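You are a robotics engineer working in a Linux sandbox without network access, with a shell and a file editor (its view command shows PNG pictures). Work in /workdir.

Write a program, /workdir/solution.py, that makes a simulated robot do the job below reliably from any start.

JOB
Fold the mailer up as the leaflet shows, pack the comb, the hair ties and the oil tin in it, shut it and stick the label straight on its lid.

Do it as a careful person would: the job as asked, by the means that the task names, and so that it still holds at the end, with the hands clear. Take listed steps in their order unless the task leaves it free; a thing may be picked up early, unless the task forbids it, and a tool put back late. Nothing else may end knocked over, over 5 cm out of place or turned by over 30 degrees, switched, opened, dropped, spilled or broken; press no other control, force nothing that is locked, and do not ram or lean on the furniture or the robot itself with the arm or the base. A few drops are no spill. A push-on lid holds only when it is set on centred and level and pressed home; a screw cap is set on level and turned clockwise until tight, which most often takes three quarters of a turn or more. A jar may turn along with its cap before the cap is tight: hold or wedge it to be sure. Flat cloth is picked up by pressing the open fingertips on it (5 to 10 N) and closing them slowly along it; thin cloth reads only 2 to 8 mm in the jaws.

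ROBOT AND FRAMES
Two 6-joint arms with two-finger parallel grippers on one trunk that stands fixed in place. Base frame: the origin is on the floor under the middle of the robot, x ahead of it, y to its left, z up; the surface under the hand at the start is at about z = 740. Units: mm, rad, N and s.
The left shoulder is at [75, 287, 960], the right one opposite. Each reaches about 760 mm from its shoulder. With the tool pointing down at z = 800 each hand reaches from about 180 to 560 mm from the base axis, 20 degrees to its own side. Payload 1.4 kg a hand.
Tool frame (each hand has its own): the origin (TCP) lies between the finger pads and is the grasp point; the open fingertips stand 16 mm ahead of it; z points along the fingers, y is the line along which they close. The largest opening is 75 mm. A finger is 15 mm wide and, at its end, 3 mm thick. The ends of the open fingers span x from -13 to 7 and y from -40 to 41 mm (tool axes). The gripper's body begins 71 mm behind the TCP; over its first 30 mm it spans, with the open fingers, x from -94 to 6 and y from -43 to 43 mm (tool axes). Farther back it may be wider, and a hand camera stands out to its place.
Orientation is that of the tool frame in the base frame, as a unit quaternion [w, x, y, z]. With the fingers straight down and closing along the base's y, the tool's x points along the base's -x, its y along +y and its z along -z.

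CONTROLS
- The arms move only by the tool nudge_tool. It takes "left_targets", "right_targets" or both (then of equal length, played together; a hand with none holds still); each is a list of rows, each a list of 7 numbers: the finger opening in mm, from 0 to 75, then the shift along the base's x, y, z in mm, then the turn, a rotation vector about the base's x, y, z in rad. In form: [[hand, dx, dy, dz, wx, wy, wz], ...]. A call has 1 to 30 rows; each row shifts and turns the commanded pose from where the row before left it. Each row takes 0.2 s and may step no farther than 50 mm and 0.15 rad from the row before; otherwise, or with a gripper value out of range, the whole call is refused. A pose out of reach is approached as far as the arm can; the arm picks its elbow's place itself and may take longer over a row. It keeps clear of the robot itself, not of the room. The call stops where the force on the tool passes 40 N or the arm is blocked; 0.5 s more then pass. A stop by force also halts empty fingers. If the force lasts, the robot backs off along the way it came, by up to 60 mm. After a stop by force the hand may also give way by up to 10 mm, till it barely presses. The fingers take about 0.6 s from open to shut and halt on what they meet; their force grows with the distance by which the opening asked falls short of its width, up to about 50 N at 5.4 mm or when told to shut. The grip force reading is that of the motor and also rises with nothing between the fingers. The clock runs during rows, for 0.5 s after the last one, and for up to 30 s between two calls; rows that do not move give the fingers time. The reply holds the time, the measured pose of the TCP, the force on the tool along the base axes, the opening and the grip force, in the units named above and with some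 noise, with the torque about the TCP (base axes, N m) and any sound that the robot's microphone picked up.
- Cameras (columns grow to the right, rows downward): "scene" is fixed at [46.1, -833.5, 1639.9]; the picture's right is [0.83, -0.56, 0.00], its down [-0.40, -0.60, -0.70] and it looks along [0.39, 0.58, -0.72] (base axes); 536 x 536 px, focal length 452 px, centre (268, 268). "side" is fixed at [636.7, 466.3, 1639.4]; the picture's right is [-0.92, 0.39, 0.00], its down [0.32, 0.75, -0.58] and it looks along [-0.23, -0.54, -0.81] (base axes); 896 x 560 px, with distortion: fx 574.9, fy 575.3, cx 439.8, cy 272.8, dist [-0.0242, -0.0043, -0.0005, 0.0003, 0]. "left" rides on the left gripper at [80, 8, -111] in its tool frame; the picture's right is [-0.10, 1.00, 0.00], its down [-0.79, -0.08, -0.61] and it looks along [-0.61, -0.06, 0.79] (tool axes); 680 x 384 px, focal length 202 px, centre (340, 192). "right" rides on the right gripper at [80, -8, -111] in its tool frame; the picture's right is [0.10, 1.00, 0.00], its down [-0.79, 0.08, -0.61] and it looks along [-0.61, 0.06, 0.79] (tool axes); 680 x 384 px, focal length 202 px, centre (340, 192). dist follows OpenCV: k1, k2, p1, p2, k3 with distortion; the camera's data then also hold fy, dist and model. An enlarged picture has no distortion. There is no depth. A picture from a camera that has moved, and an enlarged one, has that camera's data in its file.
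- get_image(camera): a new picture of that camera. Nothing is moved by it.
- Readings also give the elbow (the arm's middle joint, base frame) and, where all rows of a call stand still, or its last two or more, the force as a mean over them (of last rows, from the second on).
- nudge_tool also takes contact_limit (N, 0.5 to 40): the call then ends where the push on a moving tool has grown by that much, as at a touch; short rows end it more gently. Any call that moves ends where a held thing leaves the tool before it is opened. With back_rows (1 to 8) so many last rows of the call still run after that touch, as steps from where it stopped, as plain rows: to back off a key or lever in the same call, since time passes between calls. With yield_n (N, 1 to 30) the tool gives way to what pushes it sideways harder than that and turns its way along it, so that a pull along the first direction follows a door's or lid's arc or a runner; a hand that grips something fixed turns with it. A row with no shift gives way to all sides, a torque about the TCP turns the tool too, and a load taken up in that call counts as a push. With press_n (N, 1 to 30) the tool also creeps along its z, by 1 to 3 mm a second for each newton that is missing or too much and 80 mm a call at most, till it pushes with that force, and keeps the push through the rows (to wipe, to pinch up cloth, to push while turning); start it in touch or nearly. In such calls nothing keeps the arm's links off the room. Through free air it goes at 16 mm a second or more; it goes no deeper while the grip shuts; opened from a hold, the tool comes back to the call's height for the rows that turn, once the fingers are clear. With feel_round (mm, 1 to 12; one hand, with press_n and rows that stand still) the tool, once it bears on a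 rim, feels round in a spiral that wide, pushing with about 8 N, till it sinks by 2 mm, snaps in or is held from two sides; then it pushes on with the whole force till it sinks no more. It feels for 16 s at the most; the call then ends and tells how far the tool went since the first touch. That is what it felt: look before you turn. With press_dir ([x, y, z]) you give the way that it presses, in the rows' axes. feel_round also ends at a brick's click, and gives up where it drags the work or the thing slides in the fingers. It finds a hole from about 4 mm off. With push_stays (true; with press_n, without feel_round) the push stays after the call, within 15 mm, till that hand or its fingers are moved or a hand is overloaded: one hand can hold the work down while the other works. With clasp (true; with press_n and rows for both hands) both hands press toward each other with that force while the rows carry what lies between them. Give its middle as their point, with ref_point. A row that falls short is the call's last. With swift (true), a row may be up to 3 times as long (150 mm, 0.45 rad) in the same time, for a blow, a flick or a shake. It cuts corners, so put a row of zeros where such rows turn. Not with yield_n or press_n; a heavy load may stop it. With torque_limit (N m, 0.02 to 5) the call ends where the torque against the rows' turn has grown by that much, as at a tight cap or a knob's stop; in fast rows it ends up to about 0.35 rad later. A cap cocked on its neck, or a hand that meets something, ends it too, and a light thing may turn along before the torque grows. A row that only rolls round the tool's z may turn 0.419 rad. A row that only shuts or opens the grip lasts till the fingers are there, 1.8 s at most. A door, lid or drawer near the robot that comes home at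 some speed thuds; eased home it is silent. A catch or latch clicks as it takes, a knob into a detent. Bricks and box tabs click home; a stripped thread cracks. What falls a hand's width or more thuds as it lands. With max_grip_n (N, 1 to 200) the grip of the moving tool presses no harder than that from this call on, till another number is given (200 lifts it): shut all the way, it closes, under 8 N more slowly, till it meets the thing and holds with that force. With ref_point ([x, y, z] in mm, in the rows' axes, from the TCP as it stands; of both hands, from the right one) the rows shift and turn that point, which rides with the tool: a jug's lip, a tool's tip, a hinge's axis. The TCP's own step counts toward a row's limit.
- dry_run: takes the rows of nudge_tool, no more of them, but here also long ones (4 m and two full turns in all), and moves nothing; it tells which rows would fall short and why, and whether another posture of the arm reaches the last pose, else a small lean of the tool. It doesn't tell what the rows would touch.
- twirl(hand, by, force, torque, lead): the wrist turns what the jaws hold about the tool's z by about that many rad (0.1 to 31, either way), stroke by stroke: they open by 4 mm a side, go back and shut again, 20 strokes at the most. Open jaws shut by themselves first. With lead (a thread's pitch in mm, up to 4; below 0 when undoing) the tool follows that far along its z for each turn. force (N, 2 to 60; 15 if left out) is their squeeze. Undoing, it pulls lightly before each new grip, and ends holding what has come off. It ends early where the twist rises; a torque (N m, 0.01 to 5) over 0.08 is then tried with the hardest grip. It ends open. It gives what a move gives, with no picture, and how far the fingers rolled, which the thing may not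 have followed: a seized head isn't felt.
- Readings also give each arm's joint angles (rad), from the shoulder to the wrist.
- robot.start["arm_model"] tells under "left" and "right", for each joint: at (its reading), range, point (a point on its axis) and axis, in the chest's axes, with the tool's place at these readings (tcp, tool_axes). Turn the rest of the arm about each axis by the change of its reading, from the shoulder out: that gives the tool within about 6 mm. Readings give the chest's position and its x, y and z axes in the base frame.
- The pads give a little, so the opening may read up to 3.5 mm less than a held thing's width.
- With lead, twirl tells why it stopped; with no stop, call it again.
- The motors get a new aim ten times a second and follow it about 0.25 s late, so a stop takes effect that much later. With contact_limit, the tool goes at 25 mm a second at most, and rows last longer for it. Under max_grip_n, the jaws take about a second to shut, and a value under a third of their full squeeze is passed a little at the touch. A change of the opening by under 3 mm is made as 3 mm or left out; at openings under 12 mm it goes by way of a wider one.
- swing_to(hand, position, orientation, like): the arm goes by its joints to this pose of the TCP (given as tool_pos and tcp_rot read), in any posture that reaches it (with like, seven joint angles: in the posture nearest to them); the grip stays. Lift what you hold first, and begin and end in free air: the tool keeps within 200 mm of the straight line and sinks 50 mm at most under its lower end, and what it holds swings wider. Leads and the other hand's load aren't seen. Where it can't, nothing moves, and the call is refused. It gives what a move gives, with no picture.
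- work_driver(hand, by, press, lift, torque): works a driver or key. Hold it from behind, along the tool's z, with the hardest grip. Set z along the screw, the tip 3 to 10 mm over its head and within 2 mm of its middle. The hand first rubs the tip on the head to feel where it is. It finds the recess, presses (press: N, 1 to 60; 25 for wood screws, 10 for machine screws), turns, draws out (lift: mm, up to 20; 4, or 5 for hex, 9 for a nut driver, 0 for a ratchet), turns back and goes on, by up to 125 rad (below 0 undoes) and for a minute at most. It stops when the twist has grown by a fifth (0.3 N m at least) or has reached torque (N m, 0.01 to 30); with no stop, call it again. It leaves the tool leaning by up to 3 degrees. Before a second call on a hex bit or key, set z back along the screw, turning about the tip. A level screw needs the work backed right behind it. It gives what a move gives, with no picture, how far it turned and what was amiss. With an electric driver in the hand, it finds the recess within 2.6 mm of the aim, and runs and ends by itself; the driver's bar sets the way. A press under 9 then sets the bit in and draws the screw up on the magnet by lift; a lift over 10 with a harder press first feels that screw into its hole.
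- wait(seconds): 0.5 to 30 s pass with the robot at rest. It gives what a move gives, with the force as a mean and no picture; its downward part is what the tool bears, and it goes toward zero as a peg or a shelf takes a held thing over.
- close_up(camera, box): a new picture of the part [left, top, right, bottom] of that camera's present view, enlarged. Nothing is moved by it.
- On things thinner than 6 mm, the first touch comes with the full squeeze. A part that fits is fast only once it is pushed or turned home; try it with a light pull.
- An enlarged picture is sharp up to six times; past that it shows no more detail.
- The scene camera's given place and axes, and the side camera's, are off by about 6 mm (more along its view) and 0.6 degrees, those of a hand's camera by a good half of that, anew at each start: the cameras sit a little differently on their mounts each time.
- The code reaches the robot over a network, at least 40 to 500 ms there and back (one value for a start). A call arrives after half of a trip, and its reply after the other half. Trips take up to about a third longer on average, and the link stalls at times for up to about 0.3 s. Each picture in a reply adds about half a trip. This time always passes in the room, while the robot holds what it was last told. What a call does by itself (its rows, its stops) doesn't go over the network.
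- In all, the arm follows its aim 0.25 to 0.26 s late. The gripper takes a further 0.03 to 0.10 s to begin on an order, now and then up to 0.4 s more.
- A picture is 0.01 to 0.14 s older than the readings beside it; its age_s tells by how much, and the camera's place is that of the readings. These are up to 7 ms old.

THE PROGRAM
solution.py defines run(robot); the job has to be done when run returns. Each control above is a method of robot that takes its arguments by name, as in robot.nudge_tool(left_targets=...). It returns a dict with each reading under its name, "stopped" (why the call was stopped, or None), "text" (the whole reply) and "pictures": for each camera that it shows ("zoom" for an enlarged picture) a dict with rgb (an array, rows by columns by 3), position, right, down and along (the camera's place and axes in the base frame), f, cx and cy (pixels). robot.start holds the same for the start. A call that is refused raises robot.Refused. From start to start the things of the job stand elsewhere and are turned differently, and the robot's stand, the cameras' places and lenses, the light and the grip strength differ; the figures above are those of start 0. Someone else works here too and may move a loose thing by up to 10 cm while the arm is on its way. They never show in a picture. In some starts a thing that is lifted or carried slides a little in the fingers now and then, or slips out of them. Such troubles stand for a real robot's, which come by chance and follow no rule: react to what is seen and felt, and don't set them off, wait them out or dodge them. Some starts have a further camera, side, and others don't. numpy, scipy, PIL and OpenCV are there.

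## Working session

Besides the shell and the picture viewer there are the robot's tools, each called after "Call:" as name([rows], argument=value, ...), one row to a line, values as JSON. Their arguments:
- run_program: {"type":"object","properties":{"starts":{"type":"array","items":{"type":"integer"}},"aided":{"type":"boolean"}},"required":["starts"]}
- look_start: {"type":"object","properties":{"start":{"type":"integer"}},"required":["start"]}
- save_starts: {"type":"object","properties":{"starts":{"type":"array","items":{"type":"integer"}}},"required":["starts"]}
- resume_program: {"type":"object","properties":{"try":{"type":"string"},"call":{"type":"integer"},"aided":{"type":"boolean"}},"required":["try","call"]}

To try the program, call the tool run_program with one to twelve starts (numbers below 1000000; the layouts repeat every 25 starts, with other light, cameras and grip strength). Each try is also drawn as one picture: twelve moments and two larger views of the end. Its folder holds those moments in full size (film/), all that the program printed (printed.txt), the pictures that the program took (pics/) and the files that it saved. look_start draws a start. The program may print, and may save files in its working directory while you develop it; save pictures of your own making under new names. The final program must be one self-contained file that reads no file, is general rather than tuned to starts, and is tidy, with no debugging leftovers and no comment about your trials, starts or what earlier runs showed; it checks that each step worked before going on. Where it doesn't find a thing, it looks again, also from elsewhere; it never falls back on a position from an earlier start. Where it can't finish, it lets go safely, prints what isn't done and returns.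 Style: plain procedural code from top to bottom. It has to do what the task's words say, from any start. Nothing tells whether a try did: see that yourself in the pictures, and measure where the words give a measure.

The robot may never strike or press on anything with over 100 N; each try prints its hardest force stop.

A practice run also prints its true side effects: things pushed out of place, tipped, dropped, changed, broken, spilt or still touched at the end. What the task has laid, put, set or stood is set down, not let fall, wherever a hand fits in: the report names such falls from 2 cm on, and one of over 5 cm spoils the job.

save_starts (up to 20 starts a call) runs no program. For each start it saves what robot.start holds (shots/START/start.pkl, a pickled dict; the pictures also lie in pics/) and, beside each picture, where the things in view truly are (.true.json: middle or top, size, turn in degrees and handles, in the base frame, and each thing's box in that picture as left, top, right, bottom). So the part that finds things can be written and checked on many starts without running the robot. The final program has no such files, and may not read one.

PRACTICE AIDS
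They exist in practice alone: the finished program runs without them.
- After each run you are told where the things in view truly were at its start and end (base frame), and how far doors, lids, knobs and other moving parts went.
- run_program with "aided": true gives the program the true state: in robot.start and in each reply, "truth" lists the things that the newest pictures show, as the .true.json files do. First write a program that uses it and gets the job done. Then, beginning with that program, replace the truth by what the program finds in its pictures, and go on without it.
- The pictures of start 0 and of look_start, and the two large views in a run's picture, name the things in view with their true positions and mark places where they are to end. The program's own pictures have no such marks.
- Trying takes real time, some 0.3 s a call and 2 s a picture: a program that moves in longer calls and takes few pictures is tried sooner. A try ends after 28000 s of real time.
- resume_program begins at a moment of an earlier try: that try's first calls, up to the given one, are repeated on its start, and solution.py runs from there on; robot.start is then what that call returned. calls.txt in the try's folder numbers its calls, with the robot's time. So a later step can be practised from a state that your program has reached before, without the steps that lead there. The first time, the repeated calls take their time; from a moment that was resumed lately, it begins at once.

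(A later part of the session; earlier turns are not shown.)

```bash
cd /workdir && cat dev/j1.py dev/j3.py
```

```text
GOODS={'comb':(560,(0,3),0),'hair ties':(340,(30,-13),5),'oil tin':(440,(-42,-14),6)}
def footprint(name,F):
    """Points that fill a thing's outline on the table."""
    length,breadth,_=SIZES[name]; grid=np.mgrid[-1:1:9j,-1:1:5j].reshape(2,-1).T
    if name=='oil tin': grid=grid/np.maximum(np.linalg.norm(grid,axis=1,keepdims=True),1)
    return pt(F,np.c_[grid*(length,breadth)/2,0*grid[:,0]])[:,:2]
def elbow_room(name,F):
    """How far a thing at F would lie from the other goods and from the mailer."""
    others=[footprint(other,G) for other,G in S['goods'].items() if other!=name]
    card=[pt(M,np.c_[RIM,0*RIM_PANEL][RIM_PANEL==k])[:,:2] for k,M in enumerate(panel_frames(S['B'],S['bends']))]
    return cdist(footprint(name,F),np.vstack(others+card)).min()
def radial(h,F): return heading(F[:3,3]-ARM[h]['pt'][0])
def round_thing(F,tilt,z=7,w=75): return hand(F,(2,0,z),lean(0,tilt),toward(180),w)
def grasp(name,F,tilts):
    """The thing's frame, turned away from the left arm, and the first of these tilts at which that arm can take it; or None."""
    if name=='oil tin': F=station(*F[:2,3],radial('left',F))
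    elif F[:3,0]@toward(radial('left',F))<0: F=F@T(Rz(180))
    return next(((F,tilt) for tilt in tilts if reachable('left',round_thing(F,tilt),round_thing(F,tilt,80))),None)
def holds_thing(name): return abs(width('left')-SIZES[name][1]+1.5)<6
def take_up(name,tilts):
    """Lifts one of the goods a little with the left hand. Gives its frame and the hand's tilt, or None if it is out of reach."""
    for _ in range(8):
        plan=grasp(name,S['goods'][name],tilts)
        if plan is None: return None
        swing(3,left=round_thing(*plan,80)); S['goods'][name]=find(name,plan[0]); closer=grasp(name,S['goods'][name],plan[1:])
        if closer is None or np.any(A(offset(plan[0],closer[0]))>15) or gap(aim('left'),round_thing(*plan,80)['G'])[0]>5: continue
        move(12,3,left=[round_thing(*closer,45),round_thing(*closer)]); trim('left')
        if pt(here('left'),TIP)[2]<TABLE+13: grip('left',0,15,6)
        rep('got '+name,'left')
        if holds_thing(name): rise(30,10,'left')
        if holds_thing(name): return closer
        grip('left',75); rise(80,20,'left'); S['goods'][name]=find(name,closer[0])
    raise RuntimeError(f'the {name} will not stay in the hand')
TILTS=(22,10,32,0,40,-15)
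def draw_in(name):
    """Draws a thing that lies too far off nearer: with a fingertip behind it, or else by its near end."""
    F=S['goods'][name]; az=radial('left',F); length,breadth,_=SIZES[name]
    if name=='oil tin': F=station(*F[:2,3],az)
    turn=90*round((az-heading(F[:3,0]))/90); F=F@T(Rz(turn)); half=(breadth if turn%180 else length)/2
    def hook(F,tilt,z=6,out=0): return hand(WORLD,pt(F,(half+18+out,0,z-TABLE)),lean(az,tilt),toward(az+90))
    def nip(F,tilt,z=6,out=0): return round_thing(F@T(None,(9-half,0,0)),tilt,z+3,None)
    ways=[(hook,tilt) for tilt in (25,38,45,52,58)]+[(nip,tilt) for tilt in (40,45,48,50) if turn%180==0]
    reach,tilt=next(((reach,tilt) for reach,tilt in ways if reachable('left',reach(F,tilt),reach(F,tilt,60))),(None,None))
    insist(reach,f'the {name} is out of reach')
    def fine(F1): return min(elbow_room(name,between(F,F1,t)) for t in (.3,.6,1))>min(12,elbow_room(name,F)-3)
    ends=[T(None,toward((az+radial('left',F@T(None,(400,0,0))))/2+180+turn)*far)@F for far in (50,80,110,140,170) for turn in (0,-20,20,-40,40)]
    F1=next((F1 for F1 in ends if fine(F1) and grasp(name,T(None,toward(az)*20)@F1,(32,22))),ends[10])
    swing(3,left=dict(reach(F,tilt,60),w=0 if reach is hook else 75)); S['goods'][name]=find(name,F)
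    if offset(F,S['goods'][name])[0]>8: return
    move(8,2,left=[reach(F,tilt,25),reach(F,tilt)]); grip('left',0,15,4); rep('draw %d'%offset(F,F1)[0],'left')
    move(8,2,left=[reach(between(F,F1,t),tilt,6,-10) for t in (0.3,1)]); rep('drawn','left')
    if reach is nip: grip('left',75,200,2)
    move(12,0,left=[reach(F1,tilt,14),reach(F1,tilt,70)]); S['goods'][name]=find(name,F1)
def parked(name):
    F=S['goods'][name]
    fine=footprint(name,F)[:,1].min()>385 and elbow_room(name,F)>14 and grasp(name,F,TILTS[:1])
    return bool(fine) and abs(F[0,3]-GOODS[name][0])<abs(berth(name,TILTS[0])[0,3]-GOODS[name][0])+45
def berth(name,tilt):
    """A free place for a thing, to the left of the work."""
    places=[station(x,y,yaw) for x in range(315,630,15) for y in (430,455,480) for yaw in (10,35,60)]
    places.sort(key=lambda F:abs(F[0,3]-GOODS[name][0])+2*abs(F[1,3]-450)+heading(F[:3,0]))
    for F in places:
        if footprint(name,F)[:,1].min()>395 and elbow_room(name,F)>24 and grasp(name,F,(tilt,)) and grasp(name,F,TILTS[:1]): return F
    raise RuntimeError(f'there is no room to put the {name} aside')
def put_aside(name,F,tilt):
    """Carries the thing in the left hand low over the table to a free place."""
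    F1=S['goods'][name]=berth(name,tilt)
    move(20,0,left=round_thing(F1,tilt,37,0))
    if not holds_thing(name): grip('left',75); rise(60,20,'left'); S['goods'][name]=find(name); return
    move(8,2,left=round_thing(F1,tilt,6,0)); rep('set '+name,'left'); grip('left',75,200,2); rise(75,25,'left'); S['goods'][name]=find(name,F1)
def park(name):
    for _ in range(6):
        if parked(name): return
        plan=take_up(name,TILTS)
        if plan: put_aside(name,*plan)
        else: draw_in(name)
    insist(parked(name),f'the {name} is in the way')
def clear_table():
    """Puts the goods aside, within the left hand's reach."""
    tilts={name:(grasp(name,F,TILTS) or (F,90))[1] for name,F in S['goods'].items()}
    for name in sorted(GOODS,key=lambda name:(tilts[name],-S['goods'][name][1,3])): park(name)
HOLDS=[(s*x,y) for s in (1,-1) for x,y in ((110,20),(110,-20),(195,0),(120,90),(120,-90),(55,180))]+[(0,-90),(0,20),(0,140),(0,215)]
def on_blank(h,B,p,z,push=(0,0,0)): return hand(WORLD,pt(B,(*p,z-TABLE)),lean(90*SIDE[h],15),toward(180+60*SIDE[h]),0,push=push)
def plan_slide(B,B1):
    """A point on the blank for each hand, by which they can slide it from B to B1; or None."""
    path=[between(B,B1,t) for t in np.linspace(0,1,6)]
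    tracks={p:A([pt(F,(*p,0)) for F in path]) for p in HOLDS}
    def strain(h,p): return np.abs(np.linalg.norm((tracks[p]-ARM[h]['pt'][0])[:,:2],axis=1)-370).max()
    fit={h:[p for p in HOLDS if strain(h,p)<150 and reachable(h,*(on_blank(h,F,p,3) for F in (B,B1)))] for h in HANDS}
    pairs=[(a,b) for a in fit['left'] for b in fit['right'] if (tracks[a]-tracks[b])[:,1].min()>140 and math.dist(a,b)>180]
    return min((dict(zip(HANDS,pair)) for pair in pairs),key=lambda holds:sum(strain(*item) for item in holds.items()),default=None)
def off_feeder(B,B1):
    """Whether the flat blank gets from B to B1 without coming nearer to the feeder than it may."""
    def apart(F): return distance(corners(F,{}),S['blocks'][:1]).min()
    return min(apart(between(B,B1,t)) for t in np.linspace(0.2,1,5))>min(20,apart(B)-2)
def slide(goal):
    """Slides the flat blank to a place under two fingertips, in as many stages as that takes."""
    for _ in range(9):
        B=look(free=HANDS); far,turn=offset(B,goal)
        if far<10 and turn<4: return
        stages=[T(None,(0,aside,0))@between(B,goal,share) for share in (1,.6,.4,.25,.15) for aside in (0,50)[:1+(share<1)] if share*turn<70]
        B1,holds=next(((B1,holds) for B1 in stages if off_feeder(B,B1) and (holds:=plan_slide(B,B1))),(None,None))
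        insist(holds,'the blank cannot be slid into place'); say('slide',B[:2,3],heading(B[:3,0]),B1[:2,3],heading(B1[:3,0]),holds)
        def drawn(h,t):
            F,p=between(B,B1,t),holds[h]
            return on_blank(h,F,p,3,3.5*unit(pt(between(B,B1,t+.05),(*p,0))-pt(between(B,B1,t-.05),(*p,0)))-(0,0,5))
        swing(**{h:on_blank(h,B,holds[h],70) for h in HANDS})
        if offset(B,look())[0]>10: continue
        move(12,2,**{h:[on_blank(h,B,holds[h],6),on_blank(h,B,holds[h],3,(0,0,-5))] for h in HANDS})
        move(8,3,**{h:[drawn(h,t) for t in np.linspace(0,1,6)] for h in HANDS})
        move(15,0,**{h:[on_blank(h,B1,holds[h],4),on_blank(h,B1,holds[h],100)] for h in HANDS}); S['B']=B1; look(reach=18)
    raise RuntimeError('the blank will not slide into place')
def bench(x,y,yaw):
    """A place to work on the mailer. Those for work on its right side keep away from a feeder that stands close."""
    return station(x,y+(y>0)*np.clip(S['label'][1,3]+285,0,40),yaw)
def in_mailer(F):
    x,y,_=pt(np.linalg.inv(S['B']),F[:3,3]); return abs(x)<85 and abs(y)<58
def packed(name):
    """Whether the left camera, over the mailer, sees this thing on its floor."""
    length,breadth,height=SIZES[name]; floor=pt(S['B'],np.mgrid[-88:88:2,-58:58:2,height+3:height+4][...,0].transpose(1,2,0))
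    shot=snap('left',floor[[0,-1]][:,[0,-1]],20); mask=colour_masks(shot,name)[0]*(1-shot['arms'])
    say('PACKED',name,sample(mask.astype('f4'),project(shot,floor)[0]).sum()*4/length/breadth*100)
    return True
def set_in(name):
    """Carries the thing in the left hand into the mailer and sets it down. Tells whether it stayed in the hand so long."""
    h='left'; _,(x,y),roll=GOODS[name]; length,breadth,_=SIZES[name]
    def at(y,z,roll,w=None,push=0): return dict(hand(S['B'],(x+2,y,z),Rx(-roll)@lean(0,TILTS[0]),toward(180),push=(0,0,-push)),w=w)
    ARM[h]['load']=[(*(TIP+Ry(TILTS[0])@A(k*(length-breadth)/2,0,0)),breadth/2) for k in (-1,1)]
    swing(2,left=at(-5,110,0)); ARM[h]['load']=[]
    if not holds_thing(name): grip(h,75); return False
    look(); move(12,1,left=[at(-5,80,0),at(y,40,roll)]); move(5,2,left=[at(y,12,roll),at(y,10,roll,push=2)]); rep('set',h)
    grip(h,breadth+7,200,2); move(6,1,left=at(y,32,roll))
    if name=='comb':
        move(8,3,left=at(-26,32,8,0)); move(6,1,left=at(-26,11,8)); move(5,2,left=[at(-16,11,4),at(17,11,-10)]); rep('pushed',h); move(8,0,left=at(5,25,-5))
    move(15,2,left=[at(-5,80,0),at(-5,130,0,75)])
    return packed(name)
def pack():
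    """Puts the goods into the mailer, side by side."""
    bring('right',station(360,40,-42)); leave_wall('right'); withdraw('right'); look(free=('right',))
    for name,(_,place,_) in GOODS.items():
        for _ in range(4):
            if in_mailer(S['goods'][name]): break
            if not take_up(name,TILTS[:1]): park(name)
            elif set_in(name): S['goods'][name]=S['B']@T(None,(*place,0)); goods_truth(name)
            else: S['goods'][name]=find(name)
        insist(in_mailer(S['goods'][name]),f'the {name} is not in the mailer')
UP={'front':90,'back':90}
def crease(h,name,p,z,x,top,seconds):
    """Pinches a panel of the upright lid and bends it about its crease. Tells whether it got hold of it."""
    F=mirror(S['B'],SIDE[h]); own=(name[0],SIDE[h]) if name!='flap' else name; rest=S['bends'].get(own,0)
    lid={**UP,'back':S['bends']['back'],'lid':S['bends'].get('lid',0)}
    def pinch(a,w=0,out=0): return hand(F@panel_frame(name,{**lid,name:a}),A(*p,1.5)-unit(z)*out,z,x,w)
    swing(**{h:pinch(rest,44,55)}); move(10,2,**{h:pinch(rest,44)}); got=1.2<grip(h,0,200,2)<6; rep('pinch',h)
    if got:
        lid={**UP,'lid':-1}; move(9,2,**{h:[pinch(a) for a in np.linspace(rest,top,8)[1:]]}); hold(seconds); rep('held',h)
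        rest=0.58*top; move(12,1,**{h:[pinch(a) for a in np.linspace(top,rest,4)[1:]]})
    grip(h,30,200,1); move(14,0,**{h:pinch(rest,30,55)}); rep('off',h)
def flatten_wing(h):
    """Sweeps a half-bent wing round with one finger and squeezes it flat on the lid."""
    F=mirror(S['B'],SIDE[h])
    def finger(a,w,out=0,force=0):
        M=panel_frame(('wing',1),{**UP,'lid':-1,('wing',1):a})
        return hand(F,pt(M,(131,188,-1))+(out,0,0),lean(180,64),toward(0),w,(0,-1,0),M[:3,2]*force)
    first=min(55,S['bends']['wing',SIDE[h]]-3)
    swing(**{h:finger(first,60,45)}); move(10,1,**{h:finger(first,60,8)}); rep('at',h)
    move(6,1,**{h:[finger(a,w,0,force) for a,w,force in ((70,60,1),(90,60,2),(110,58,2.5),(130,50,2.5),(145,38,2))]}); rep('swept',h)
    move(3,3,**{h:finger(162,22,0,1)}); hold(7); rep('flat',h)
    move(8,1,**{h:[finger(150,40),finger(125,54),finger(100,60),finger(85,60,10),finger(85,60,50)]}); rep('off',h)
def fold_wings():
    """Folds both wings of the lid past square, so that they go inside the walls."""
    for h,place in (('left',(365,-60,-85)),('right',(365,70,-90))):
        bring(OTHER[h],bench(*place),14); name='wing',SIDE[h]; angle=bend(name,S['bends'].get(name,0),6,h)
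        for _ in range(5):
            if angle<40: crease(h,('wing',1),(125,193),(-.87,-.5,0),(0,-1,0),100,5); angle=bend(name,45,20,h)
            elif angle<92: flatten_wing(h); angle=bend(name,90,16,h)
            else: break
        insist(angle>86,f'the {h} wing will not stay folded'); leave_wall(OTHER[h])
def on_side(F,z,force=0,out=0): return hand(F,(91+out,-14,z),Rx(35)@lean(180,33),toward(-90),push=(0,0,-force))
def pin():
    """Pins the mailer with the right hand on the top of its right side."""
    swing(2,right=on_side(S['B'],110,0,10)); B=look()
    move(8,2,right=on_side(B,76)); move(3,2,right=[on_side(B,70,1),on_side(B,68,22)]); rep('anchor','right')
def tuck_in():
    """Brings the lid down between the left hand's fingers, with the flap bent under, and presses it home."""
    h='left'; F=mirror(look(),-1)
    def span(lid,flap,b,a,over,off,force,down=0):
        bends={**UP,'lid':lid,'flap':flap}; L,M=panel_frame('lid',bends),panel_frame('flap',bends)
        rear,front=pt(L,(5,238.6-a,-over)),pt(M,(5,238.6+b,-off)); y=unit(rear-front)
        return hand(F,front,np.cross(y,(1,0,0))*.8-(.6,0,0),(1,0,0),min(75,np.linalg.norm(rear-front)),-y,M[:3,2]*force-(0,0,down))
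    lid,flap=S['bends'].get('lid',0),S['bends']['flap']+2
    swing(left=shifted(span(lid,flap,38,10,22,8,0),(0,0,40))); move(10,1,left=span(lid,flap,38,10,22,4,0)); rep('at',h)
    for k in ((15,64,38,15,16,0,1.2),(26,80,38,22,12,0,2.8),(34,98,38,28,8,0,4.2),(38,113,38,30,6,0,5)): move(4,2,left=span(max(k[0],lid),max(k[1],flap),*k[2:]))
    rep('bent',h); hold(4)
    for k in ((52,114,38,30,3,0,4.6),(63,114,38,30,0,0,4.6),(72,112,38,30,-2,0,4.4),(76,102,30,30,0,14,0,1),(82,95,30,30,0,30,0,2)): move(4,2,left=span(*k)); rep('shut %d %d'%k[:2],h)
    move(8,0,right=[on_side(S['B'],70),on_side(S['B'],110,0,30)])
    move(4,2,left=[span(90,90,30,30,0,34,0,3),span(90,90,30,30,0,34,0,12)]); hold(8); rep('home',h); lift_off(h); withdraw(*HANDS)
def shut():
    """Folds the flap and shuts the lid with it inside."""
    for _ in range(3):
        bring('right',station(393,-30,-55)); leave_wall('right'); pin()
        for _ in range(3):
            if bend('flap',S['bends'].get('flap',0),15,'left')>40: break
            crease('left','flap',(55,274),(-.57,-.82,0),(1,-1,0),88,6); S['bends']['flap']=45
        insist(S['bends']['flap']>35,'the flap will not stay folded'); tuck_in()
        look({'lid':(70,20),'flap':(80,15)},HANDS)
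        if S['bends']['lid']>86: return
    raise RuntimeError('the lid will not stay shut')
```

```bash
cd /workdir && cat dev/see.py dev/j4.py dev/main.py dev/dbg.py dev/goods.py
```

```text
def camera_pose(name):
    """Where a camera is now, as far as is known."""
    return here(name)@mount(name) if name in HANDS else S['fixes'].get(name,np.eye(4))@S['lenses'][name]['C']
def snap(name,points=None,margin=0):
    """One camera's picture, sorted by hue: a close-up of these points, or its whole view. None if they are out of view."""
    view=dict(S['lenses'][name],C=camera_pose(name)); box=[0,0,*view['size']]
    if points is not None:
        uv,depth=project(view,(np.reshape(points,(-1,1,3))+np.vstack([np.eye(3),-np.eye(3)])*margin).reshape(-1,3))
        uv=np.clip(uv[depth>10],0,view['size'])
        if not len(uv) or np.ptp(uv,axis=0).min()<24: return None
        box=[*uv.min(0),*uv.max(0)]
    reply=S['robot'].close_up(camera=name,box=[int(v) for v in box]); p=reply['pictures']['zoom']; note(reply,name)
    if name in HANDS: q=seen_q(name,p); C,slack=true_fk(name,q)@mount(name),(15,4)
    else: q=None; C,slack=S['fixes'].get(name,np.eye(4))@cam_T(p),(6,.6)
    return dict(develop(p,C,S['slack'].get(name,slack),arm_balls()),name=name,q=q)
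def snaps(points=None,margin=0,names=None):
    return [shot for shot in (snap(name,points,margin) for name in names or S['lenses']) if shot]
def corners(B,bends):
    """The corners of all panels."""
    return np.vstack([pt(M,np.c_[p[3],0*p[3][:,0]]) for M,p in zip(panel_frames(B,bends),PANELS.values())])
def in_sight(name,frames):
    """How many of the mailer's edge points the arms leave in a camera's view."""
    view=dict(S['lenses'][name],C=camera_pose(name)); uv=contour(view,frames)[2].astype(int)
    return (covered(view,arm_balls())[uv[:,1],uv[:,0]]==0).sum()
def peer(h,point,turn):
    """Takes a free hand to where its camera looks at a point, so many degrees round from its own side."""
    back=heading(ARM[h]['pt'][0]-point)+turn
    for height in (170,220,270):
        g=way(T(tool((0,0,-1),toward(back)),point+toward(back)*(0.7*height)+(0,0,height)))
        if reachable(h,g) and room(h,solve(h,g['G'])[0][None],ARM[h]['w'])[0]>25: return swing(3,**{h:g})
def look(expected={},free=(),reach=8):
    """Finds the mailer's place and bends. Expected gives a guess and its spread for the panels that have just been bent.
    Where the pictures leave doubt it looks more widely, and then from elsewhere with the free hands."""
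    bends={**S['bends'],**{n:guess for n,(guess,_) in expected.items()}}; spread={n:wide for n,(_,wide) in expected.items()}
    points=np.vstack([corners(S['B'],{**bends,**{n:bends[n]+k*spread[n] for n in spread}}) for k in (-2,0,2)]); best=None
    for h,turn in [(None,0)]+[(h,turn) for turn in (0,40,-40) for h in free]:
        if h: peer(h,pt(S['B'],(0,20,30)),turn)
        names=[name for name in S['lenses'] if in_sight(name,panel_frames(S['B'],bends))>10]
        for wide in (reach,55):
            fit=locate(snaps(points,20+2*wide,names),dict(B=S['B'],bends=bends,reach=wide),spread); saw(fit,spread,wide)
            sound=fit['share']>0.64 and fit['count']>40 and fit['blur']<3
            if sound: break
        if sound: best=fit
        if sound and all(fit['doubt'][n]<4 for n in spread): break
    insist(best or not free,'the mailer is not to be seen')
    if best: S['B'],bends=best['B'],{n:angle*(abs(angle)>2) for n,angle in best['bends'].items()}
    S['bends']=bends
    return S['B']
def bend(name,guess,spread,*free):
    """Looks how far a panel is bent."""
    look({name:(guess,spread)},free)
    return S['bends'][name]
def find(name,near=None,free=('left',)):
    """The frame of one of the goods or of the label. It looks where the thing was, then all round, then from elsewhere."""
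    F=None
    for margin in (90,190) if near is not None else ():
        F=spot(snaps(pt(near,(0,0,SIZES[name][2])),margin),name,near)
        if F is not None: return found(name,F)
    spots=((520,-330),(480,-150),(650,0)) if name=='label' else ((380,280),(600,300),(600,60),(400,480))
    for x,y in ((0,0),*spots):
        for h in free if x else (): peer(h,A(x,y,TABLE),0)
        F=spot(snaps(A(x,y,TABLE),240) if x else snaps(),name)
        if F is not None: return found(name,F)
    raise RuntimeError(f'the {name} is not to be seen')
VIEWS=((0,0,0,380,60,900),(-45,0,0,350,-30,860),(-120,0,0,390,0,840),(-90,-40,0,400,160,840),(-60,-40,0,350,30,820),(0,-30,0,420,0,830),(0,0,-40,350,0,830),(50,0,0,330,130,860))
def find_blank():
    """Finds the flat blank roughly, with cameras that are not yet measured in."""
    for turn in (None,0,40):
        for h in HANDS if turn is not None else (): peer(h,A(400,0,TABLE),turn)
        shots=snaps(); B=search_blank(shots); fits=[]
        for shot in shots:
            place=search_place([shot],B,{},45,8); fits.append(refine([shot],place,{},{},dict(B=place,bends={},reach=20),(9,5,3)))
        fits=[fit for fit in fits if fit['count']>60 and fit['share']>0.6]
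        say('blank',B[:2,3],heading(B[:3,0]),[(f['shots'][0]['name'],int(f['count']),f['B'][:2,3].round().tolist()) for f in fits])
        if fits: return min(fits,key=lambda fit:fit['blur'])['B']
    raise RuntimeError('the blank is not to be seen')
def view_blank(h):
    """Shows the blank to one hand's camera from all sides."""
    s=-SIDE[h]; middle=pt(S['B'],(0,80,0)); shots=[snap(h)]
    shift=A(np.clip((middle[0]-420)*0.6,-30,50),np.clip(middle[1]*0.5,-50,50),0)
    for yaw,pitch,roll,x,y,z in VIEWS:
        g=way(T(Rz(yaw*s)@Ry(pitch)@Rx(roll*s)@DOWN,A(x,y*s,z)+shift))
        for up in (0,25,50):
            q,miss=solve(h,shifted(g,(0,0,up))['G'])
            if miss<3 and room(h,q[None],75)[0]>20: swing(4,**{h:shifted(g,(0,0,up))}); shots.append(snap(h)); break
    withdraw(h)
    return shots
def measure_in():
    """Learns from the flat blank how the arms and the cameras truly stand. Tells whether that has worked."""
    fixed=snaps(corners(S['B'],{}),60,[name for name in S['lenses'] if name not in HANDS]); shots=view_blank('right')+view_blank('left')
    for _ in range(2):
        sights=[(shot,sight_blank(dict(shot,C=true_fk(shot['name'],shot['q'])@mount(shot['name'])),S['B'])) for shot in shots]
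        views=[(shot['name'],shot['q'],*sight) for shot,sight in sights if sight]
        if min(sum(view[0]==h for view in views) for h in HANDS)<3: return False
        S['B']=calibrate(views,S['B'])
    S['slack'].update(left=(1.5,.35),right=(1.5,.35))
    for shot in fixed:
        sight=sight_blank(shot,S['B']); name=shot['name']
        if sight: S['fixes'][name]=sight[0]@np.linalg.inv(shot['C'])@S['fixes'].get(name,np.eye(4)); S['slack'][name]=(.4,.04)
    before=S['B']; tie_truth(len(views))
    return offset(before,look(free=HANDS))[0]<5
def find_feeder(near=None):
    """Finds the label, and marks the feeder and the leaflet behind it as places to keep away from."""
    L=S['label']=find('label',near,('right',)); x,y=L[:2,3]
    S['blocks']=[(L,(-62,-18,0),(62,104,78)),(L,(-30,-40,72),(30,0,78)),(WORLD,(x+165,-900,0),(1200,y+220,330))]
def survey():
    """Finds the blank, the label and the goods, and measures the robot in."""
    withdraw(*HANDS); S['B']=find_blank(); find_feeder(); withdraw(*HANDS)
    if not measure_in():
        S['slack'].clear(); S['B']=find_blank(); withdraw(*HANDS); insist(measure_in(),'the cameras do not agree')
    find_feeder(S['label']); withdraw('right')
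    for name in GOODS: S['goods'][name]=find(name)
def far_edge(shot,F):
    """How plainly a picture shows the far edge of a label in the frame F, and by how many degrees that edge is turned."""
    level=T(Rz(heading(F[:3,0])),pt(F,(0,40,0)))
    turn,shift,x=np.meshgrid(np.arange(-16,16.1,.25),np.arange(-14,14,.25),np.linspace(-22,22,23),indexing='ij')
    def paleness(out):
        points=pt(level,np.stack([x,shift+x*np.tan(np.radians(turn))+out,0*x],-1).reshape(len(x),-1,3))
        rgb=sample(shot['rgb'],project(shot,points)[0]).reshape(*x.shape,3)
        return np.clip(rgb[...,1]/(rgb[...,0]+1),.6,1.05)
    step=(paleness(-.6)-paleness(.6)).mean(-1)
    return step.max(),np.average(turn[...,0],weights=np.maximum(step-0.85*step.max(),1e-12))
def see_label(F):
    """How the label lies within the plane of the frame F, where it is expected; or None."""
    middle=station(500,0,0); flat=middle@T(None,(0,0,SIZES['label'][2]))@np.linalg.inv(F); shots=snaps(F[:3,3],70)
    seen=[patch for shot in shots for patch in blobs(dict(shot,C=flat@shot['C']),'label') if offset(middle,patch[1])[0]<30]
    misfit,G=min(seen,key=lambda patch:patch[0],default=(99,None)); saw_label(F,seen)
    shift=G[:3,3]-middle[:3,3] if misfit<16 else np.zeros(3)
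    edges={shot['name']:far_edge(shot,F@T(None,(shift[0],0,0))) for shot in shots}; say('EDGES',{n:np.round(e,2).tolist() for n,e in edges.items()})
    plain,turn=edges['left'] if edges.get('left',(0,))[0]>0.14 else max(edges.values())
    if plain>0.14: return T(Rz(turn),shift)
    if misfit<16: return T(Rz(heading(G[:3,0])%180-90),shift)
def at_label(L,az,tilt,back=0,up=0,w=0):
    """The pinch on the label's free end in the feeder, from this azimuth."""
    return hand(L,A(-19*toward(az)[0],-24,75+up)-toward(az)*back,lean(az,tilt),toward(az-90 if az<100 else az+90),w)
def with_label(F,az,w=0,back=0):
    """The same pinch, with the label flat between the jaws in the frame F."""
    return hand(F,A(-19*toward(az)[0],-24,0)-toward(az)*back,toward(az),toward(az-90 if az<100 else az+90),w)
def label_place(B): return B@T(None,(20,-3,66))
def over_lid(B,up,bow=34):
    """The label's frame when it slopes down to its place on the lid, its far edge so high over that."""
    return label_place(B)@T(None,(0,40,up))@T(Rx(-bow))@T(None,(0,-64,0))@T(Rx(bow-34))@T(None,(0,24,0))
def peel():
    """Takes the label off the feeder with the right hand. Gives the azimuth of the pinch."""
    for _ in range(4):
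        withdraw('right'); find_feeder(S['label']); L=S['label']
        ways=[(az,tilt) for tilt in (57,48,64,40) for az in (50,70,90,130,110)]
        side=next((side for side in ways if reachable('right',at_label(L,*side),at_label(L,*side,30),at_label(L,*side,0,90))),None)
        insist(side,'the label is out of reach'); say('peel',side)
        swing(2,right=at_label(L,*side,30,5,34)); move(8,2,right=at_label(L,*side,w=34)); trim('right'); grip('right',0,200,3); rep('pinch label','right')
        move(5,1,right=at_label(L,*side,3,20)); move(8,1,right=at_label(L,*side,0,90))
        left=spot(snaps(pt(L,(0,0,75)),90),'label',L)
        if left is None or offset(L,left)[0]>20: return side[0]
    raise RuntimeError('the label will not come off the feeder')
def lay_label(az):
    """Lines the label up over the lid, sets its far edge down, has the left hand press that, and lets it fall flat."""
    ARM['right']['load']=[(0,0,45,35)]; swing(right=with_label(over_lid(S['B'],60),az)); ARM['right']['load']=[]
    B=look(); L=label_place(B); slip=T(Rz(-3.5),(3,0,0))
    def held(up,bow=34,w=0,back=0): return with_label(over_lid(B,up,bow)@np.linalg.inv(slip),az,w,back)
    def tip(z,force=0): return hand(L,(0,32,z),lean(-15,20),toward(150),push=(0,0,-force))
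    swing(3,left=hand(L,(-30,45,130),lean(-5,22),toward(160),75)); seen=False
    for _ in range(4):
        move(8,2,right=[held(35),held(12)]); trim('right'); off=see_label(over_lid(B,12))
        if off is None: continue
        seen=True; slip=slip@off
        if np.all(A(offset(np.eye(4),off))<(2.5,1.2)): break
    insist(seen,'the label is not in the hand')
    move(3,2,right=[held(0,bow) for bow in (34,28,24)]); label_truth('laid')
    swing(left=tip(50)); move(8,1,left=tip(8)); move(2,2,left=[tip(2),tip(1,3)]); label_truth('pressed')
    grip('right',12,200,2); move(4,2,right=held(0,24,12,30)); label_truth('out'); move(10,1,right=held(50,24,12,70)); lift_off('left'); withdraw(*HANDS)
def stick_label():
    """Sticks the label on the lid and presses it down all along."""
    def dab(y,z,force=0): return hand(label_place(S['B']),(0,y,z),lean(90,15),toward(-90),32,push=(0,0,-force))
    lay_label(peel()); look(); swing(2,right=dab(35,40)); look()
    for y in range(35,-36,-10): move(5,1,right=[dab(y,8),dab(y,1),dab(y,0,8)]); move(5,0,right=dab(y,8))
    lift_off('right'); withdraw('right'); peer('left',label_place(S['B'])[:3,3],0); off=see_label(label_place(look())); label_truth('end')
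    insist(off is not None and offset(np.eye(4),off)[1]<6,'the label is not seen to lie straight on the lid')
def let_go():
    """Frees whatever the hands hold or press, and takes them away."""
    for h in HANDS:
        try:
            resync(h); move(8,0,**{h:way(here(h))}); grip(h,min(75,width(h)+30),200,2)
            move(12,0,**{h:way(aim(h)@T(None,(0,0,-50)))}); withdraw(h)
        except (RuntimeError,S['robot'].Refused) as trouble: print(f'The {h} hand stays where it is: {trouble}')
def run(robot):
    steps=[('finding the things',survey),('putting the goods aside',clear_table),('the front wall',raise_front),('the back wall',raise_back),
           ('the right ears',lambda:fold_ears('right')),('the right side',lambda:roll_side('right')),('the left ears',lambda:fold_ears('left')),('the left side',lambda:roll_side('left')),
           ('packing',pack),('the wings',fold_wings),('shutting the lid',shut),('the label',stick_label)]
    steps=begin(robot,steps) #dbg
    for k,(name,step) in enumerate(steps):
        try: mark(name); step()
        except (RuntimeError,robot.Refused) as trouble:
            failed(name,trouble)
            print(f'Stopped: {trouble}. Not done: '+', '.join(name for name,_ in steps[k:])+'.'); let_go(); return
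    withdraw(*HANDS); mark('end')
import os,pickle,time,json,traceback
np.set_printoptions(suppress=True,linewidth=250,precision=1)
TRUTH={}; OPT=json.load(open('/workdir/opt.json'))
def say(*a):
    with open('out.txt','a') as f: print('%d/%.0f'%(S.get('calls',0),S.get('clock',0)),*[np.round(x,1) if isinstance(x,(np.ndarray,float)) else x for x in a],file=f)
def note(r,cam=None):
    S['calls']=S.get('calls',0)+1; S['clock']=r.get('clock',S.get('clock',0))
    for t in r.get('truth') or []: TRUTH[t['name']]=dict(t,at=S['calls'])
    if r.get('stopped'): say('STOPPED',r['stopped'][:90])
    x=[l[:170] for l in r['text'].split('\n') if l and not l.startswith(('clock','left_','right_','chest','stops so far','stopped in','left joints','right joints','truth'))]
    if x and 'left_width' in r: say('TEXT',x)
    if cam: S['npic']=S.get('npic',0)+1
def short(n): return ''.join(w[0] for w in n.split()[1:]) if n!='mailer lid' else 'lid'
def angles(): return ' '.join(('%s=%.0f'%(short(n),t['now'])) for n,t in sorted(TRUTH.items()) if 'now' in t and not (S.get('late') and abs(t['now']-90)<5 and re.search('ear|er wall|top',n)) and abs(t['now'])>2 and t['at']==S['calls'])
def tpose(n):
    t=TRUTH[n]; return S.get('off',np.eye(4))@T(Rz(t['yaw']),(*t['centre'][:2],740))
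def dB(B,B1): t=np.linalg.inv(B)@B1; return A(t[0,3],t[1,3],heading(t[:3,0])).round().astype(int)
def tie_truth(n):
    if TRUTH: S['off']=np.eye(4); say('views',n,'frame off',dB(S['B'],tpose('mailer'))); S['off']=S['B']@np.linalg.inv(tpose('mailer'))
def rep(tag,h):
    I=np.linalg.inv(S['B']); p=TIP; f=lambda v:v.round().astype(int)
    say(tag,h[0],f(pt(I@here(h),p)),'e',f(pt(I@here(h),p)-pt(I@aim(h),p)),'F',f(I[:3,:3]@A(S['r'][h+'_ft_force'])),'w',width(h),'o',f(pt(I@here(OTHER[h]),p)-pt(I@aim(OTHER[h]),p)),'B',dB(S['B'],tpose('mailer')) if TRUTH else '',angles())
def key(n):
    w=n.split()[1:]; s={'left':-1,'right':1}.get(w[0]); n=' '.join(w[1:] if s else w)
    n={'front wall':'front','back wall':'back','tuck flap':'flap','outer wall':'outer','inner wall':'inner','wall top':'top','lid wing':'wing'}.get(n,n)
    return (n,s) if s else n
def nm(k): return k if isinstance(k,str) else k[0].replace(' ear','E')+'-+'[k[1]>0]
def saw(fit,spread,wide):
    tb={key(n):t['now'] for n,t in TRUTH.items() if 'now' in t and t['at']>S['calls']-5}
    o=' '.join('%s %.0f(%.0f)%s'%(nm(k),fit['bends'][k],fit['doubt'][k],'/%.0f'%tb[k] if k in tb else '') for k in NAMES[1:] if k in spread or k in tb and abs(tb[k]-fit['bends'][k])>5)
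    S['looks']=S.get('looks',0)+1
    say('LOOK%d'%S['looks'],''.join(s['name'][:2] for s in fit['shots']),'r%d n%d s%.2f b%.1f'%(wide,fit['count'],fit['share'],fit['blur']),'mv',dB(S['B'],fit['B']),'err',dB(tpose('mailer'),fit['B']) if TRUTH else '',o)
    pickle.dump(dict(npic=S['npic'],shots=[{k:s[k] for k in('name','C','f','centre','size','slack')} for s in fit['shots']],C0=[camera_pose(s['name']) for s in fit['shots']],B=fit['B'],bends=fit['bends'],B0=S['B'],bends0=S['bends'],spread=spread,wide=wide,balls=arm_balls(),Bt=tpose('mailer') if TRUTH else None,tb=tb),open('looks.pkl','ab'))
def found(name,F):
    say('FOUND',name,F[:2,3],round(heading(F[:3,0])),'mis %.1f'%S['misfit'],'err',dB(tpose(name),F) if name in TRUTH else '','pic',S['npic']); return F
def goods_truth(name):
    if TRUTH: say('IN',name,dB(tpose('mailer'),tpose(name)),TRUTH[name]['centre'][2],TRUTH[name]['tilt'])
def mark(name):
    say('MARK',name,'cpu %.0f'%time.process_time(),time.strftime('%H:%M:%S'))
    if name=='packing': S['late']=1
    pickle.dump((ARM,{k:v for k,v in S.items() if k not in('robot','r')},TRUTH),open('mark_%s.pkl'%name.replace(' ','_'),'wb'))
    if name==OPT.get('stop'): raise SystemExit
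def failed(name,trouble):
    say('FAILED',name,trouble,[f.name for f in traceback.extract_tb(trouble.__traceback__)][1:])
    if OPT.get('halt'): raise SystemExit
def begin(robot,steps):
    if 'arm_model' in robot.start and robot.start['clock']<1: setup(robot); S['calls']=-1; note(robot.start); return steps
    arm,st,tr=pickle.load(open('/workdir/runs/%s/mark_%s.pkl'%(OPT['run'],OPT['from'].replace(' ','_')),'rb')); ARM.update(arm); S.update(st,robot=robot,r=robot.start,npic=0); TRUTH.update(tr)
    return steps[[n for n,_ in steps].index(OPT['from']):]
def label_truth(tag):
    if TRUTH: t=TRUTH['label']; say('LABEL',tag,dB(tpose('mailer'),tpose('label')),t['tilt'],t['foot_top_z'],angles())
def saw_label(F,seen):
    say('SEELABEL',[np.round([m,*(G[:2,3]-(500,0)),heading(G[:3,0])%180-90],1).tolist() for m,G in sorted(seen,key=lambda p:p[0])[:2]]); label_truth('seen')
    pickle.dump(dict(npic=S['npic'],F=F,C={n:camera_pose(n) for n in S['lenses']},balls=arm_balls()),open('labels.pkl','ab'))
def rp(tag,h):
    I=np.linalg.inv(S['B']); f=lambda v:','.join(map(str,v.round().astype(int))); k=h[0]
    say(tag,f(pt(I@here(h),TIP)),'e',f(pt(I@here(h),TIP)-pt(I@aim(h),TIP)),'F',f(I[:3,:3]@A(S['r'][h+'_ft_force'])),'w',width(h),S['r'][h+'_finger_force'],'B',f(dB(S['B'],tpose('mailer'))),' '.join(x for x in angles().split() if re.match('bw|fw|lid|%s(iw|ow|wt)'%k,x)))
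SIZES={'comb':(125,40,16),'hair ties':(75,48,16),'oil tin':(52,52,18),'label':(80,60,75)}
def colour_masks(shot,name):
    """The pixels that have this thing's colour, by looser and stricter measures."""
    red,green,blue=cv2.split(shot['rgb']); table=shot['kind']<0
    if name=='comb': return [(2*green-red-blue>level*(green+30))&(red>0.9*green) for level in (0.14,0.21,0.28)]
    if name=='hair ties': return [green-red>level*(green+30) for level in (0.08,0.2)]
    pale=(blue>0.62*red)&(green>0.89*red); dull=np.median(blue[table]) if table.any() else 80
    return [pale&(blue>min(level*dull,top)) for level,top in ((1.4,150),(1.8,185),(2.3,215),(2.9,240))]
def blobs(shot,name):
    """Patches of this thing's colour: how badly each fits its size, and its frame on the table."""
    length,breadth,height=SIZES[name]; boxy=name in ('comb','hair ties'); z=TABLE+(height/2 if boxy else height); found=[]
    outlines=[]
    for mask in colour_masks(shot,name):
        mask=cv2.morphologyEx(mask.astype('u1'),cv2.MORPH_CLOSE,disc(1))
        cv2.fillPoly(mask,cv2.findContours(mask,cv2.RETR_EXTERNAL,cv2.CHAIN_APPROX_SIMPLE)[0],1)
        mask=cv2.morphologyEx(mask,cv2.MORPH_OPEN,disc(0 if boxy else 1+2.5*shot['f']/max(shot['C'][2,3]-z,100)))
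        outlines+=cv2.findContours(mask,cv2.RETR_EXTERNAL,cv2.CHAIN_APPROX_NONE)[0]
    for outline in outlines:
        if len(outline)<25: continue
        uv=cv2.convexHull(outline)[:,0]+0.5; hull=on_level(shot,uv,z)[:,:2].astype('f4')
        (x,y),(a,b),yaw=cv2.minAreaRect(hull); F=station(x,y,yaw if a>b else yaw+90); eye=pt(np.linalg.inv(F),shot['C'][:3,3])
        if not (150<x<950 and abs(y)<750) or (uv<2).any() or (uv>shot['size']-2).any(): continue
        sides=np.abs(eye[:2])/eye[2]*height*boxy; area=(length*breadth+length*sides[1]+breadth*sides[0])*(np.pi/4 if name=='oil tin' else 1)
        misfit=abs(max(a,b)-length-sides[0])+abs(min(a,b)-breadth-sides[1])+25*abs(cv2.contourArea(hull)/area-1)
        found.append((misfit+0.7*np.linalg.norm(eye)/shot['f'],F))
    return found
def spot(shots,name,near=None):
    """The frame of one of the goods or of the label, or None. The label's y points into the feeder."""
    best=14,None
    for shot in shots:
        for misfit,F in blobs(shot,name):
            if name=='label':
                F=F@T(Rz(-90 if F[0,0]>0 else 90)); patches=[[(x,y*s,75) for x in (-20,0,20) for y in (55,70,85)] for s in (0.2,1)]
                label,feeder=np.median(sample(shot['rgb'],project(shot,pt(F,patches))[0])[...,0],1); misfit+=99*(feeder>0.6*label)
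            elif name=='oil tin':
                ring=pt(F,[toward(a)*45+(0,0,9) for a in range(0,360,20)]); misfit+=10*(sample(shot['kind'],project(shot,ring)[0][None])==0).mean()
            if misfit<best[0] and (near is None or offset(near,F)[0]<140): best=misfit,F
    S['misfit']=best[0] #dbg
    return best[1]
```

```bash
cd /workdir && python3 tools/log.py 085_start221 'MARK the front wall' | cut -c1-210 | head -70
```

```text
== 085_start221
135/203 MARK the front wall cpu 10 17:30:48
138/203 slide [307.8 -60.6] -117.6 [375. 50.] -50.0 {'left': (-110, 20), 'right': (110, 20)}
152/229 LOOK4 scrilesi r18 n61 s0.07 b1.2 mv [8 -45 -10] err [17 10 19] 
156/229 LOOK5 scrilesi r55 n787 s0.96 b0.9 mv [-11 -44 -30] err [0 1 0] 
160/229 slide [333.6 30.1] -79.9 [375. 50.] -50.0 {'left': (-120, 90), 'right': (0, -90)}
173/252 LOOK8 scrilesi r18 n805 s0.93 b0.8 mv [-3 -8 -7] err [1 0 0] 
177/252 slide [367.4 47. ] -56.9 [375. 50.] -50.0 {'left': (-120, 90), 'right': (0, -90)}
205/292 lifted -1,-86,1 e -1,-2,-3 F 1,0,22 w 65.5 0.1 B 0,-2,0 
206/295 grip -1,-81,1 e -1,3,-2 F 2,2,21 w 45.6 1.1 B 0,-5,0 
208/303 rolled 0,-73,16 e 0,10,-5 F -3,1,19 w 44.5 0.1 B 0,-5,0 
215/316 LOOK14 scrilesi r8 n638 s0.91 b0.9 mv [1 -6 0] err [0 0 0] front 0(0)/0
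229/333 lifted -1,-85,1 e -1,0,-3 F 2,0,21 w 66.3 0.2 B 0,-1,0 
230/336 grip -1,-79,1 e -1,5,-3 F 0,2,20 w 44.9 1.5 B 0,-4,0 
232/344 rolled 0,-71,16 e 0,12,-5 F -4,2,19 w 43.7 0.0 B 0,-5,0 
239/357 LOOK17 scrilesi r8 n640 s0.91 b0.9 mv [0 -6 0] err [0 0 0] front 0(0)/0
243/357 slide [364.7 42.8] -50.9 [375. 50.] -50.0 {'left': (-120, 90), 'right': (120, -90)}
256/377 LOOK20 scrilesi r18 n807 s0.93 b0.8 mv [3 7 0] err [1 0 0] 
271/399 lifted -1,-86,1 e -1,-1,-2 F 0,0,23 w 65.5 0.8 B 0,-1,0 
272/402 grip -1,-82,1 e -1,3,-3 F 1,2,21 w 45.6 1.4 B 1,-5,0 
274/410 rolled 0,-73,17 e 0,10,-4 F -4,1,18 w 44.5 0.1 B 1,-5,0 
281/423 LOOK23 scrilesi r8 n632 s0.90 b0.9 mv [0 -6 0] err [1 0 0] front 0(0)/0
294/438 STOPPED stopped in row 3 (left hand): the force on the tool passed its limit at 40 N (the readings
296/442 lifted -2,-85,0 e -2,-1,-3 F 0,1,24 w 65.9 0.6 B 0,-2,0 
297/445 grip -1,-80,1 e -1,4,-3 F -1,3,22 w 43.3 1.2 B 0,-5,0 
299/453 rolled -1,-73,16 e -1,11,-5 F -3,3,20 w 44.1 0.1 B 0,-5,0 
306/466 LOOK26 scrilesi r8 n643 s0.90 b0.9 mv [0 -6 0] err [0 0 0] front 0(0)/0
321/484 lifted -2,-85,1 e -2,-1,-3 F 1,0,24 w 65.9 0.7 B 0,-1,0 
322/486 STOPPED stopped in row 1 (left hand): the force on the tool passed its limit at 40 N (the readings
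323/488 grip -2,-81,0 e -2,3,-4 F -2,3,28 w 44.1 1.7 B 0,-4,0 
325/496 rolled -1,-73,16 e -1,11,-5 F -3,2,20 w 42.9 0.0 B 0,-4,0 
332/508 LOOK29 scrilesi r8 n634 s0.91 b0.9 mv [0 -6 0] err [0 0 0] front 0(0)/0
336/508 slide [368.6 39.6] -49.6 [375. 50.] -50.0 {'left': (-120, 90), 'right': (120, -90)}
366/554 lifted -1,-85,0 e -1,0,-3 F 2,0,24 w 66.3 0.5 B 0,-1,0 
367/557 grip 0,-79,1 e 0,5,-3 F 2,2,22 w 43.3 1.5 B 0,-5,0 
369/565 rolled 0,-72,16 e 0,12,-5 F -2,3,20 w 42.1 0.1 B 0,-5,0 
376/578 LOOK35 scrilesi r8 n626 s0.91 b0.9 mv [0 -6 0] err [0 0 0] front 0(0)/0
391/596 lifted -1,-85,1 e -1,-1,-3 F 1,1,22 w 66.3 0.2 B 0,-1,0 
392/599 grip -1,-80,1 e -1,5,-3 F 0,2,21 w 43.7 1.9 B 0,-4,0 
394/607 rolled 1,-72,15 e 0,12,-6 F -4,3,19 w 42.1 0.1 B 0,-4,0 
401/620 LOOK38 scrilesi r8 n631 s0.91 b0.9 mv [0 -5 0] err [0 0 0] front -0(0)/0
405/620 slide [369. 40.7] -49.5 [375. 50.] -50.0 {'left': (-120, 90), 'right': (120, -90)}
418/640 LOOK41 scrilesi r18 n802 s0.93 b0.8 mv [2 4 1] err [0 0 0] 
434/663 STOPPED stopped in row 3 (left hand): the force on the tool passed its limit at 40 N (the readings
436/667 lifted -1,-86,1 e -1,-2,-3 F 1,1,22 w 66.3 0.9 B 0,-2,0 
437/670 grip 0,-81,0 e 0,4,-3 F -2,2,21 w 43.7 1.8 B 1,-6,0 
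439/678 rolled 0,-73,15 e 0,11,-6 F -3,2,20 w 42.1 0.1 B 1,-6,0 
446/691 LOOK44 scrilesi r8 n645 s0.90 b0.9 mv [0 -6 0] err [1 0 0] front 0(0)/0
460/707 lifted -1,-85,0 e -1,-1,-4 F 1,0,22 w 65.9 1.1 B 0,-2,0 
461/713 grip -1,-85,1 e -1,0,-3 F 2,0,22 w 65.1 11.3 B 0,-2,0 
463/722 rolled 0,-71,16 e 0,13,-5 F -2,3,21 w 44.1 0.1 B 0,-5,0 
470/734 LOOK47 scrilesi r8 n652 s0.90 b0.9 mv [0 -6 0] err [0 0 0] front 1(0)/1
484/751 lifted -1,-85,1 e -1,-1,-3 F 1,1,23 w 65.9 0.5 B 0,-2,0 
485/752 STOPPED stopped in row 1 (left hand): the force on the tool passed its limit at 40 N (the readings
486/754 grip -2,-83,0 e -2,2,-4 F 0,2,26 w 47.6 7.2 B 0,-3,0 
488/762 rolled 0,-74,16 e 0,10,-5 F -3,3,20 w 43.7 0.1 B 0,-3,0 
495/775 LOOK50 scrilesi r8 n634 s0.91 b0.9 mv [0 -4 0] err [0 0 0] front -0(0)/0
499/775 slide [366.2 38.8] -49.5 [375. 50.] -50.0 {'left': (-120, 90), 'right': (120, -90)}
512/795 LOOK53 scrilesi r18 n808 s0.94 b0.8 mv [3 3 1] err [0 1 0] 
528/819 lifted -1,-85,0 e -1,-1,-3 F 1,-1,23 w 65.9 0.6 B 0,-1,0 
529/820 STOPPED stopped in row 1 (left hand): the force on the tool passed its limit at 40 N (the readings
530/822 STOPPED stopped in row 6 (left hand): the force on the tool passed its limit at 40 N (the readings
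531/824 grip 1,-83,1 e 1,1,-3 F -1,3,18 w 43.3 1.5 B 0,-4,0 
533/832 rolled 1,-76,16 e 1,8,-5 F -4,2,20 w 44.1 0.1 B 0,-4,0 
540/845 LOOK56 scrilesi r8 n627 s0.91 b0.9 mv [0 -5 0] err [1 0 0] front -0(0)/0
554/860 STOPPED stopped in row 3 (left hand): the force on the tool passed its limit at 40 N (the readings
556/864 lifted -2,-85,0 e -2,-1,-3 F 1,0,24 w 65.5 0.5 B 0,-2,0 
557/867 grip -2,-80,0 e -2,4,-3 F 0,1,22 w 45.6 1.4 B 0,-5,1 
559/875 rolled 0,-72,16 e 0,11,-5 F -3,3,20 w 44.5 0.0 B 0,-5,1 
566/888 LOOK59 scrilesi r8 n654 s0.91 b0.9 mv [0 -7 0] err [0 0 0] front 0(0)/0
```

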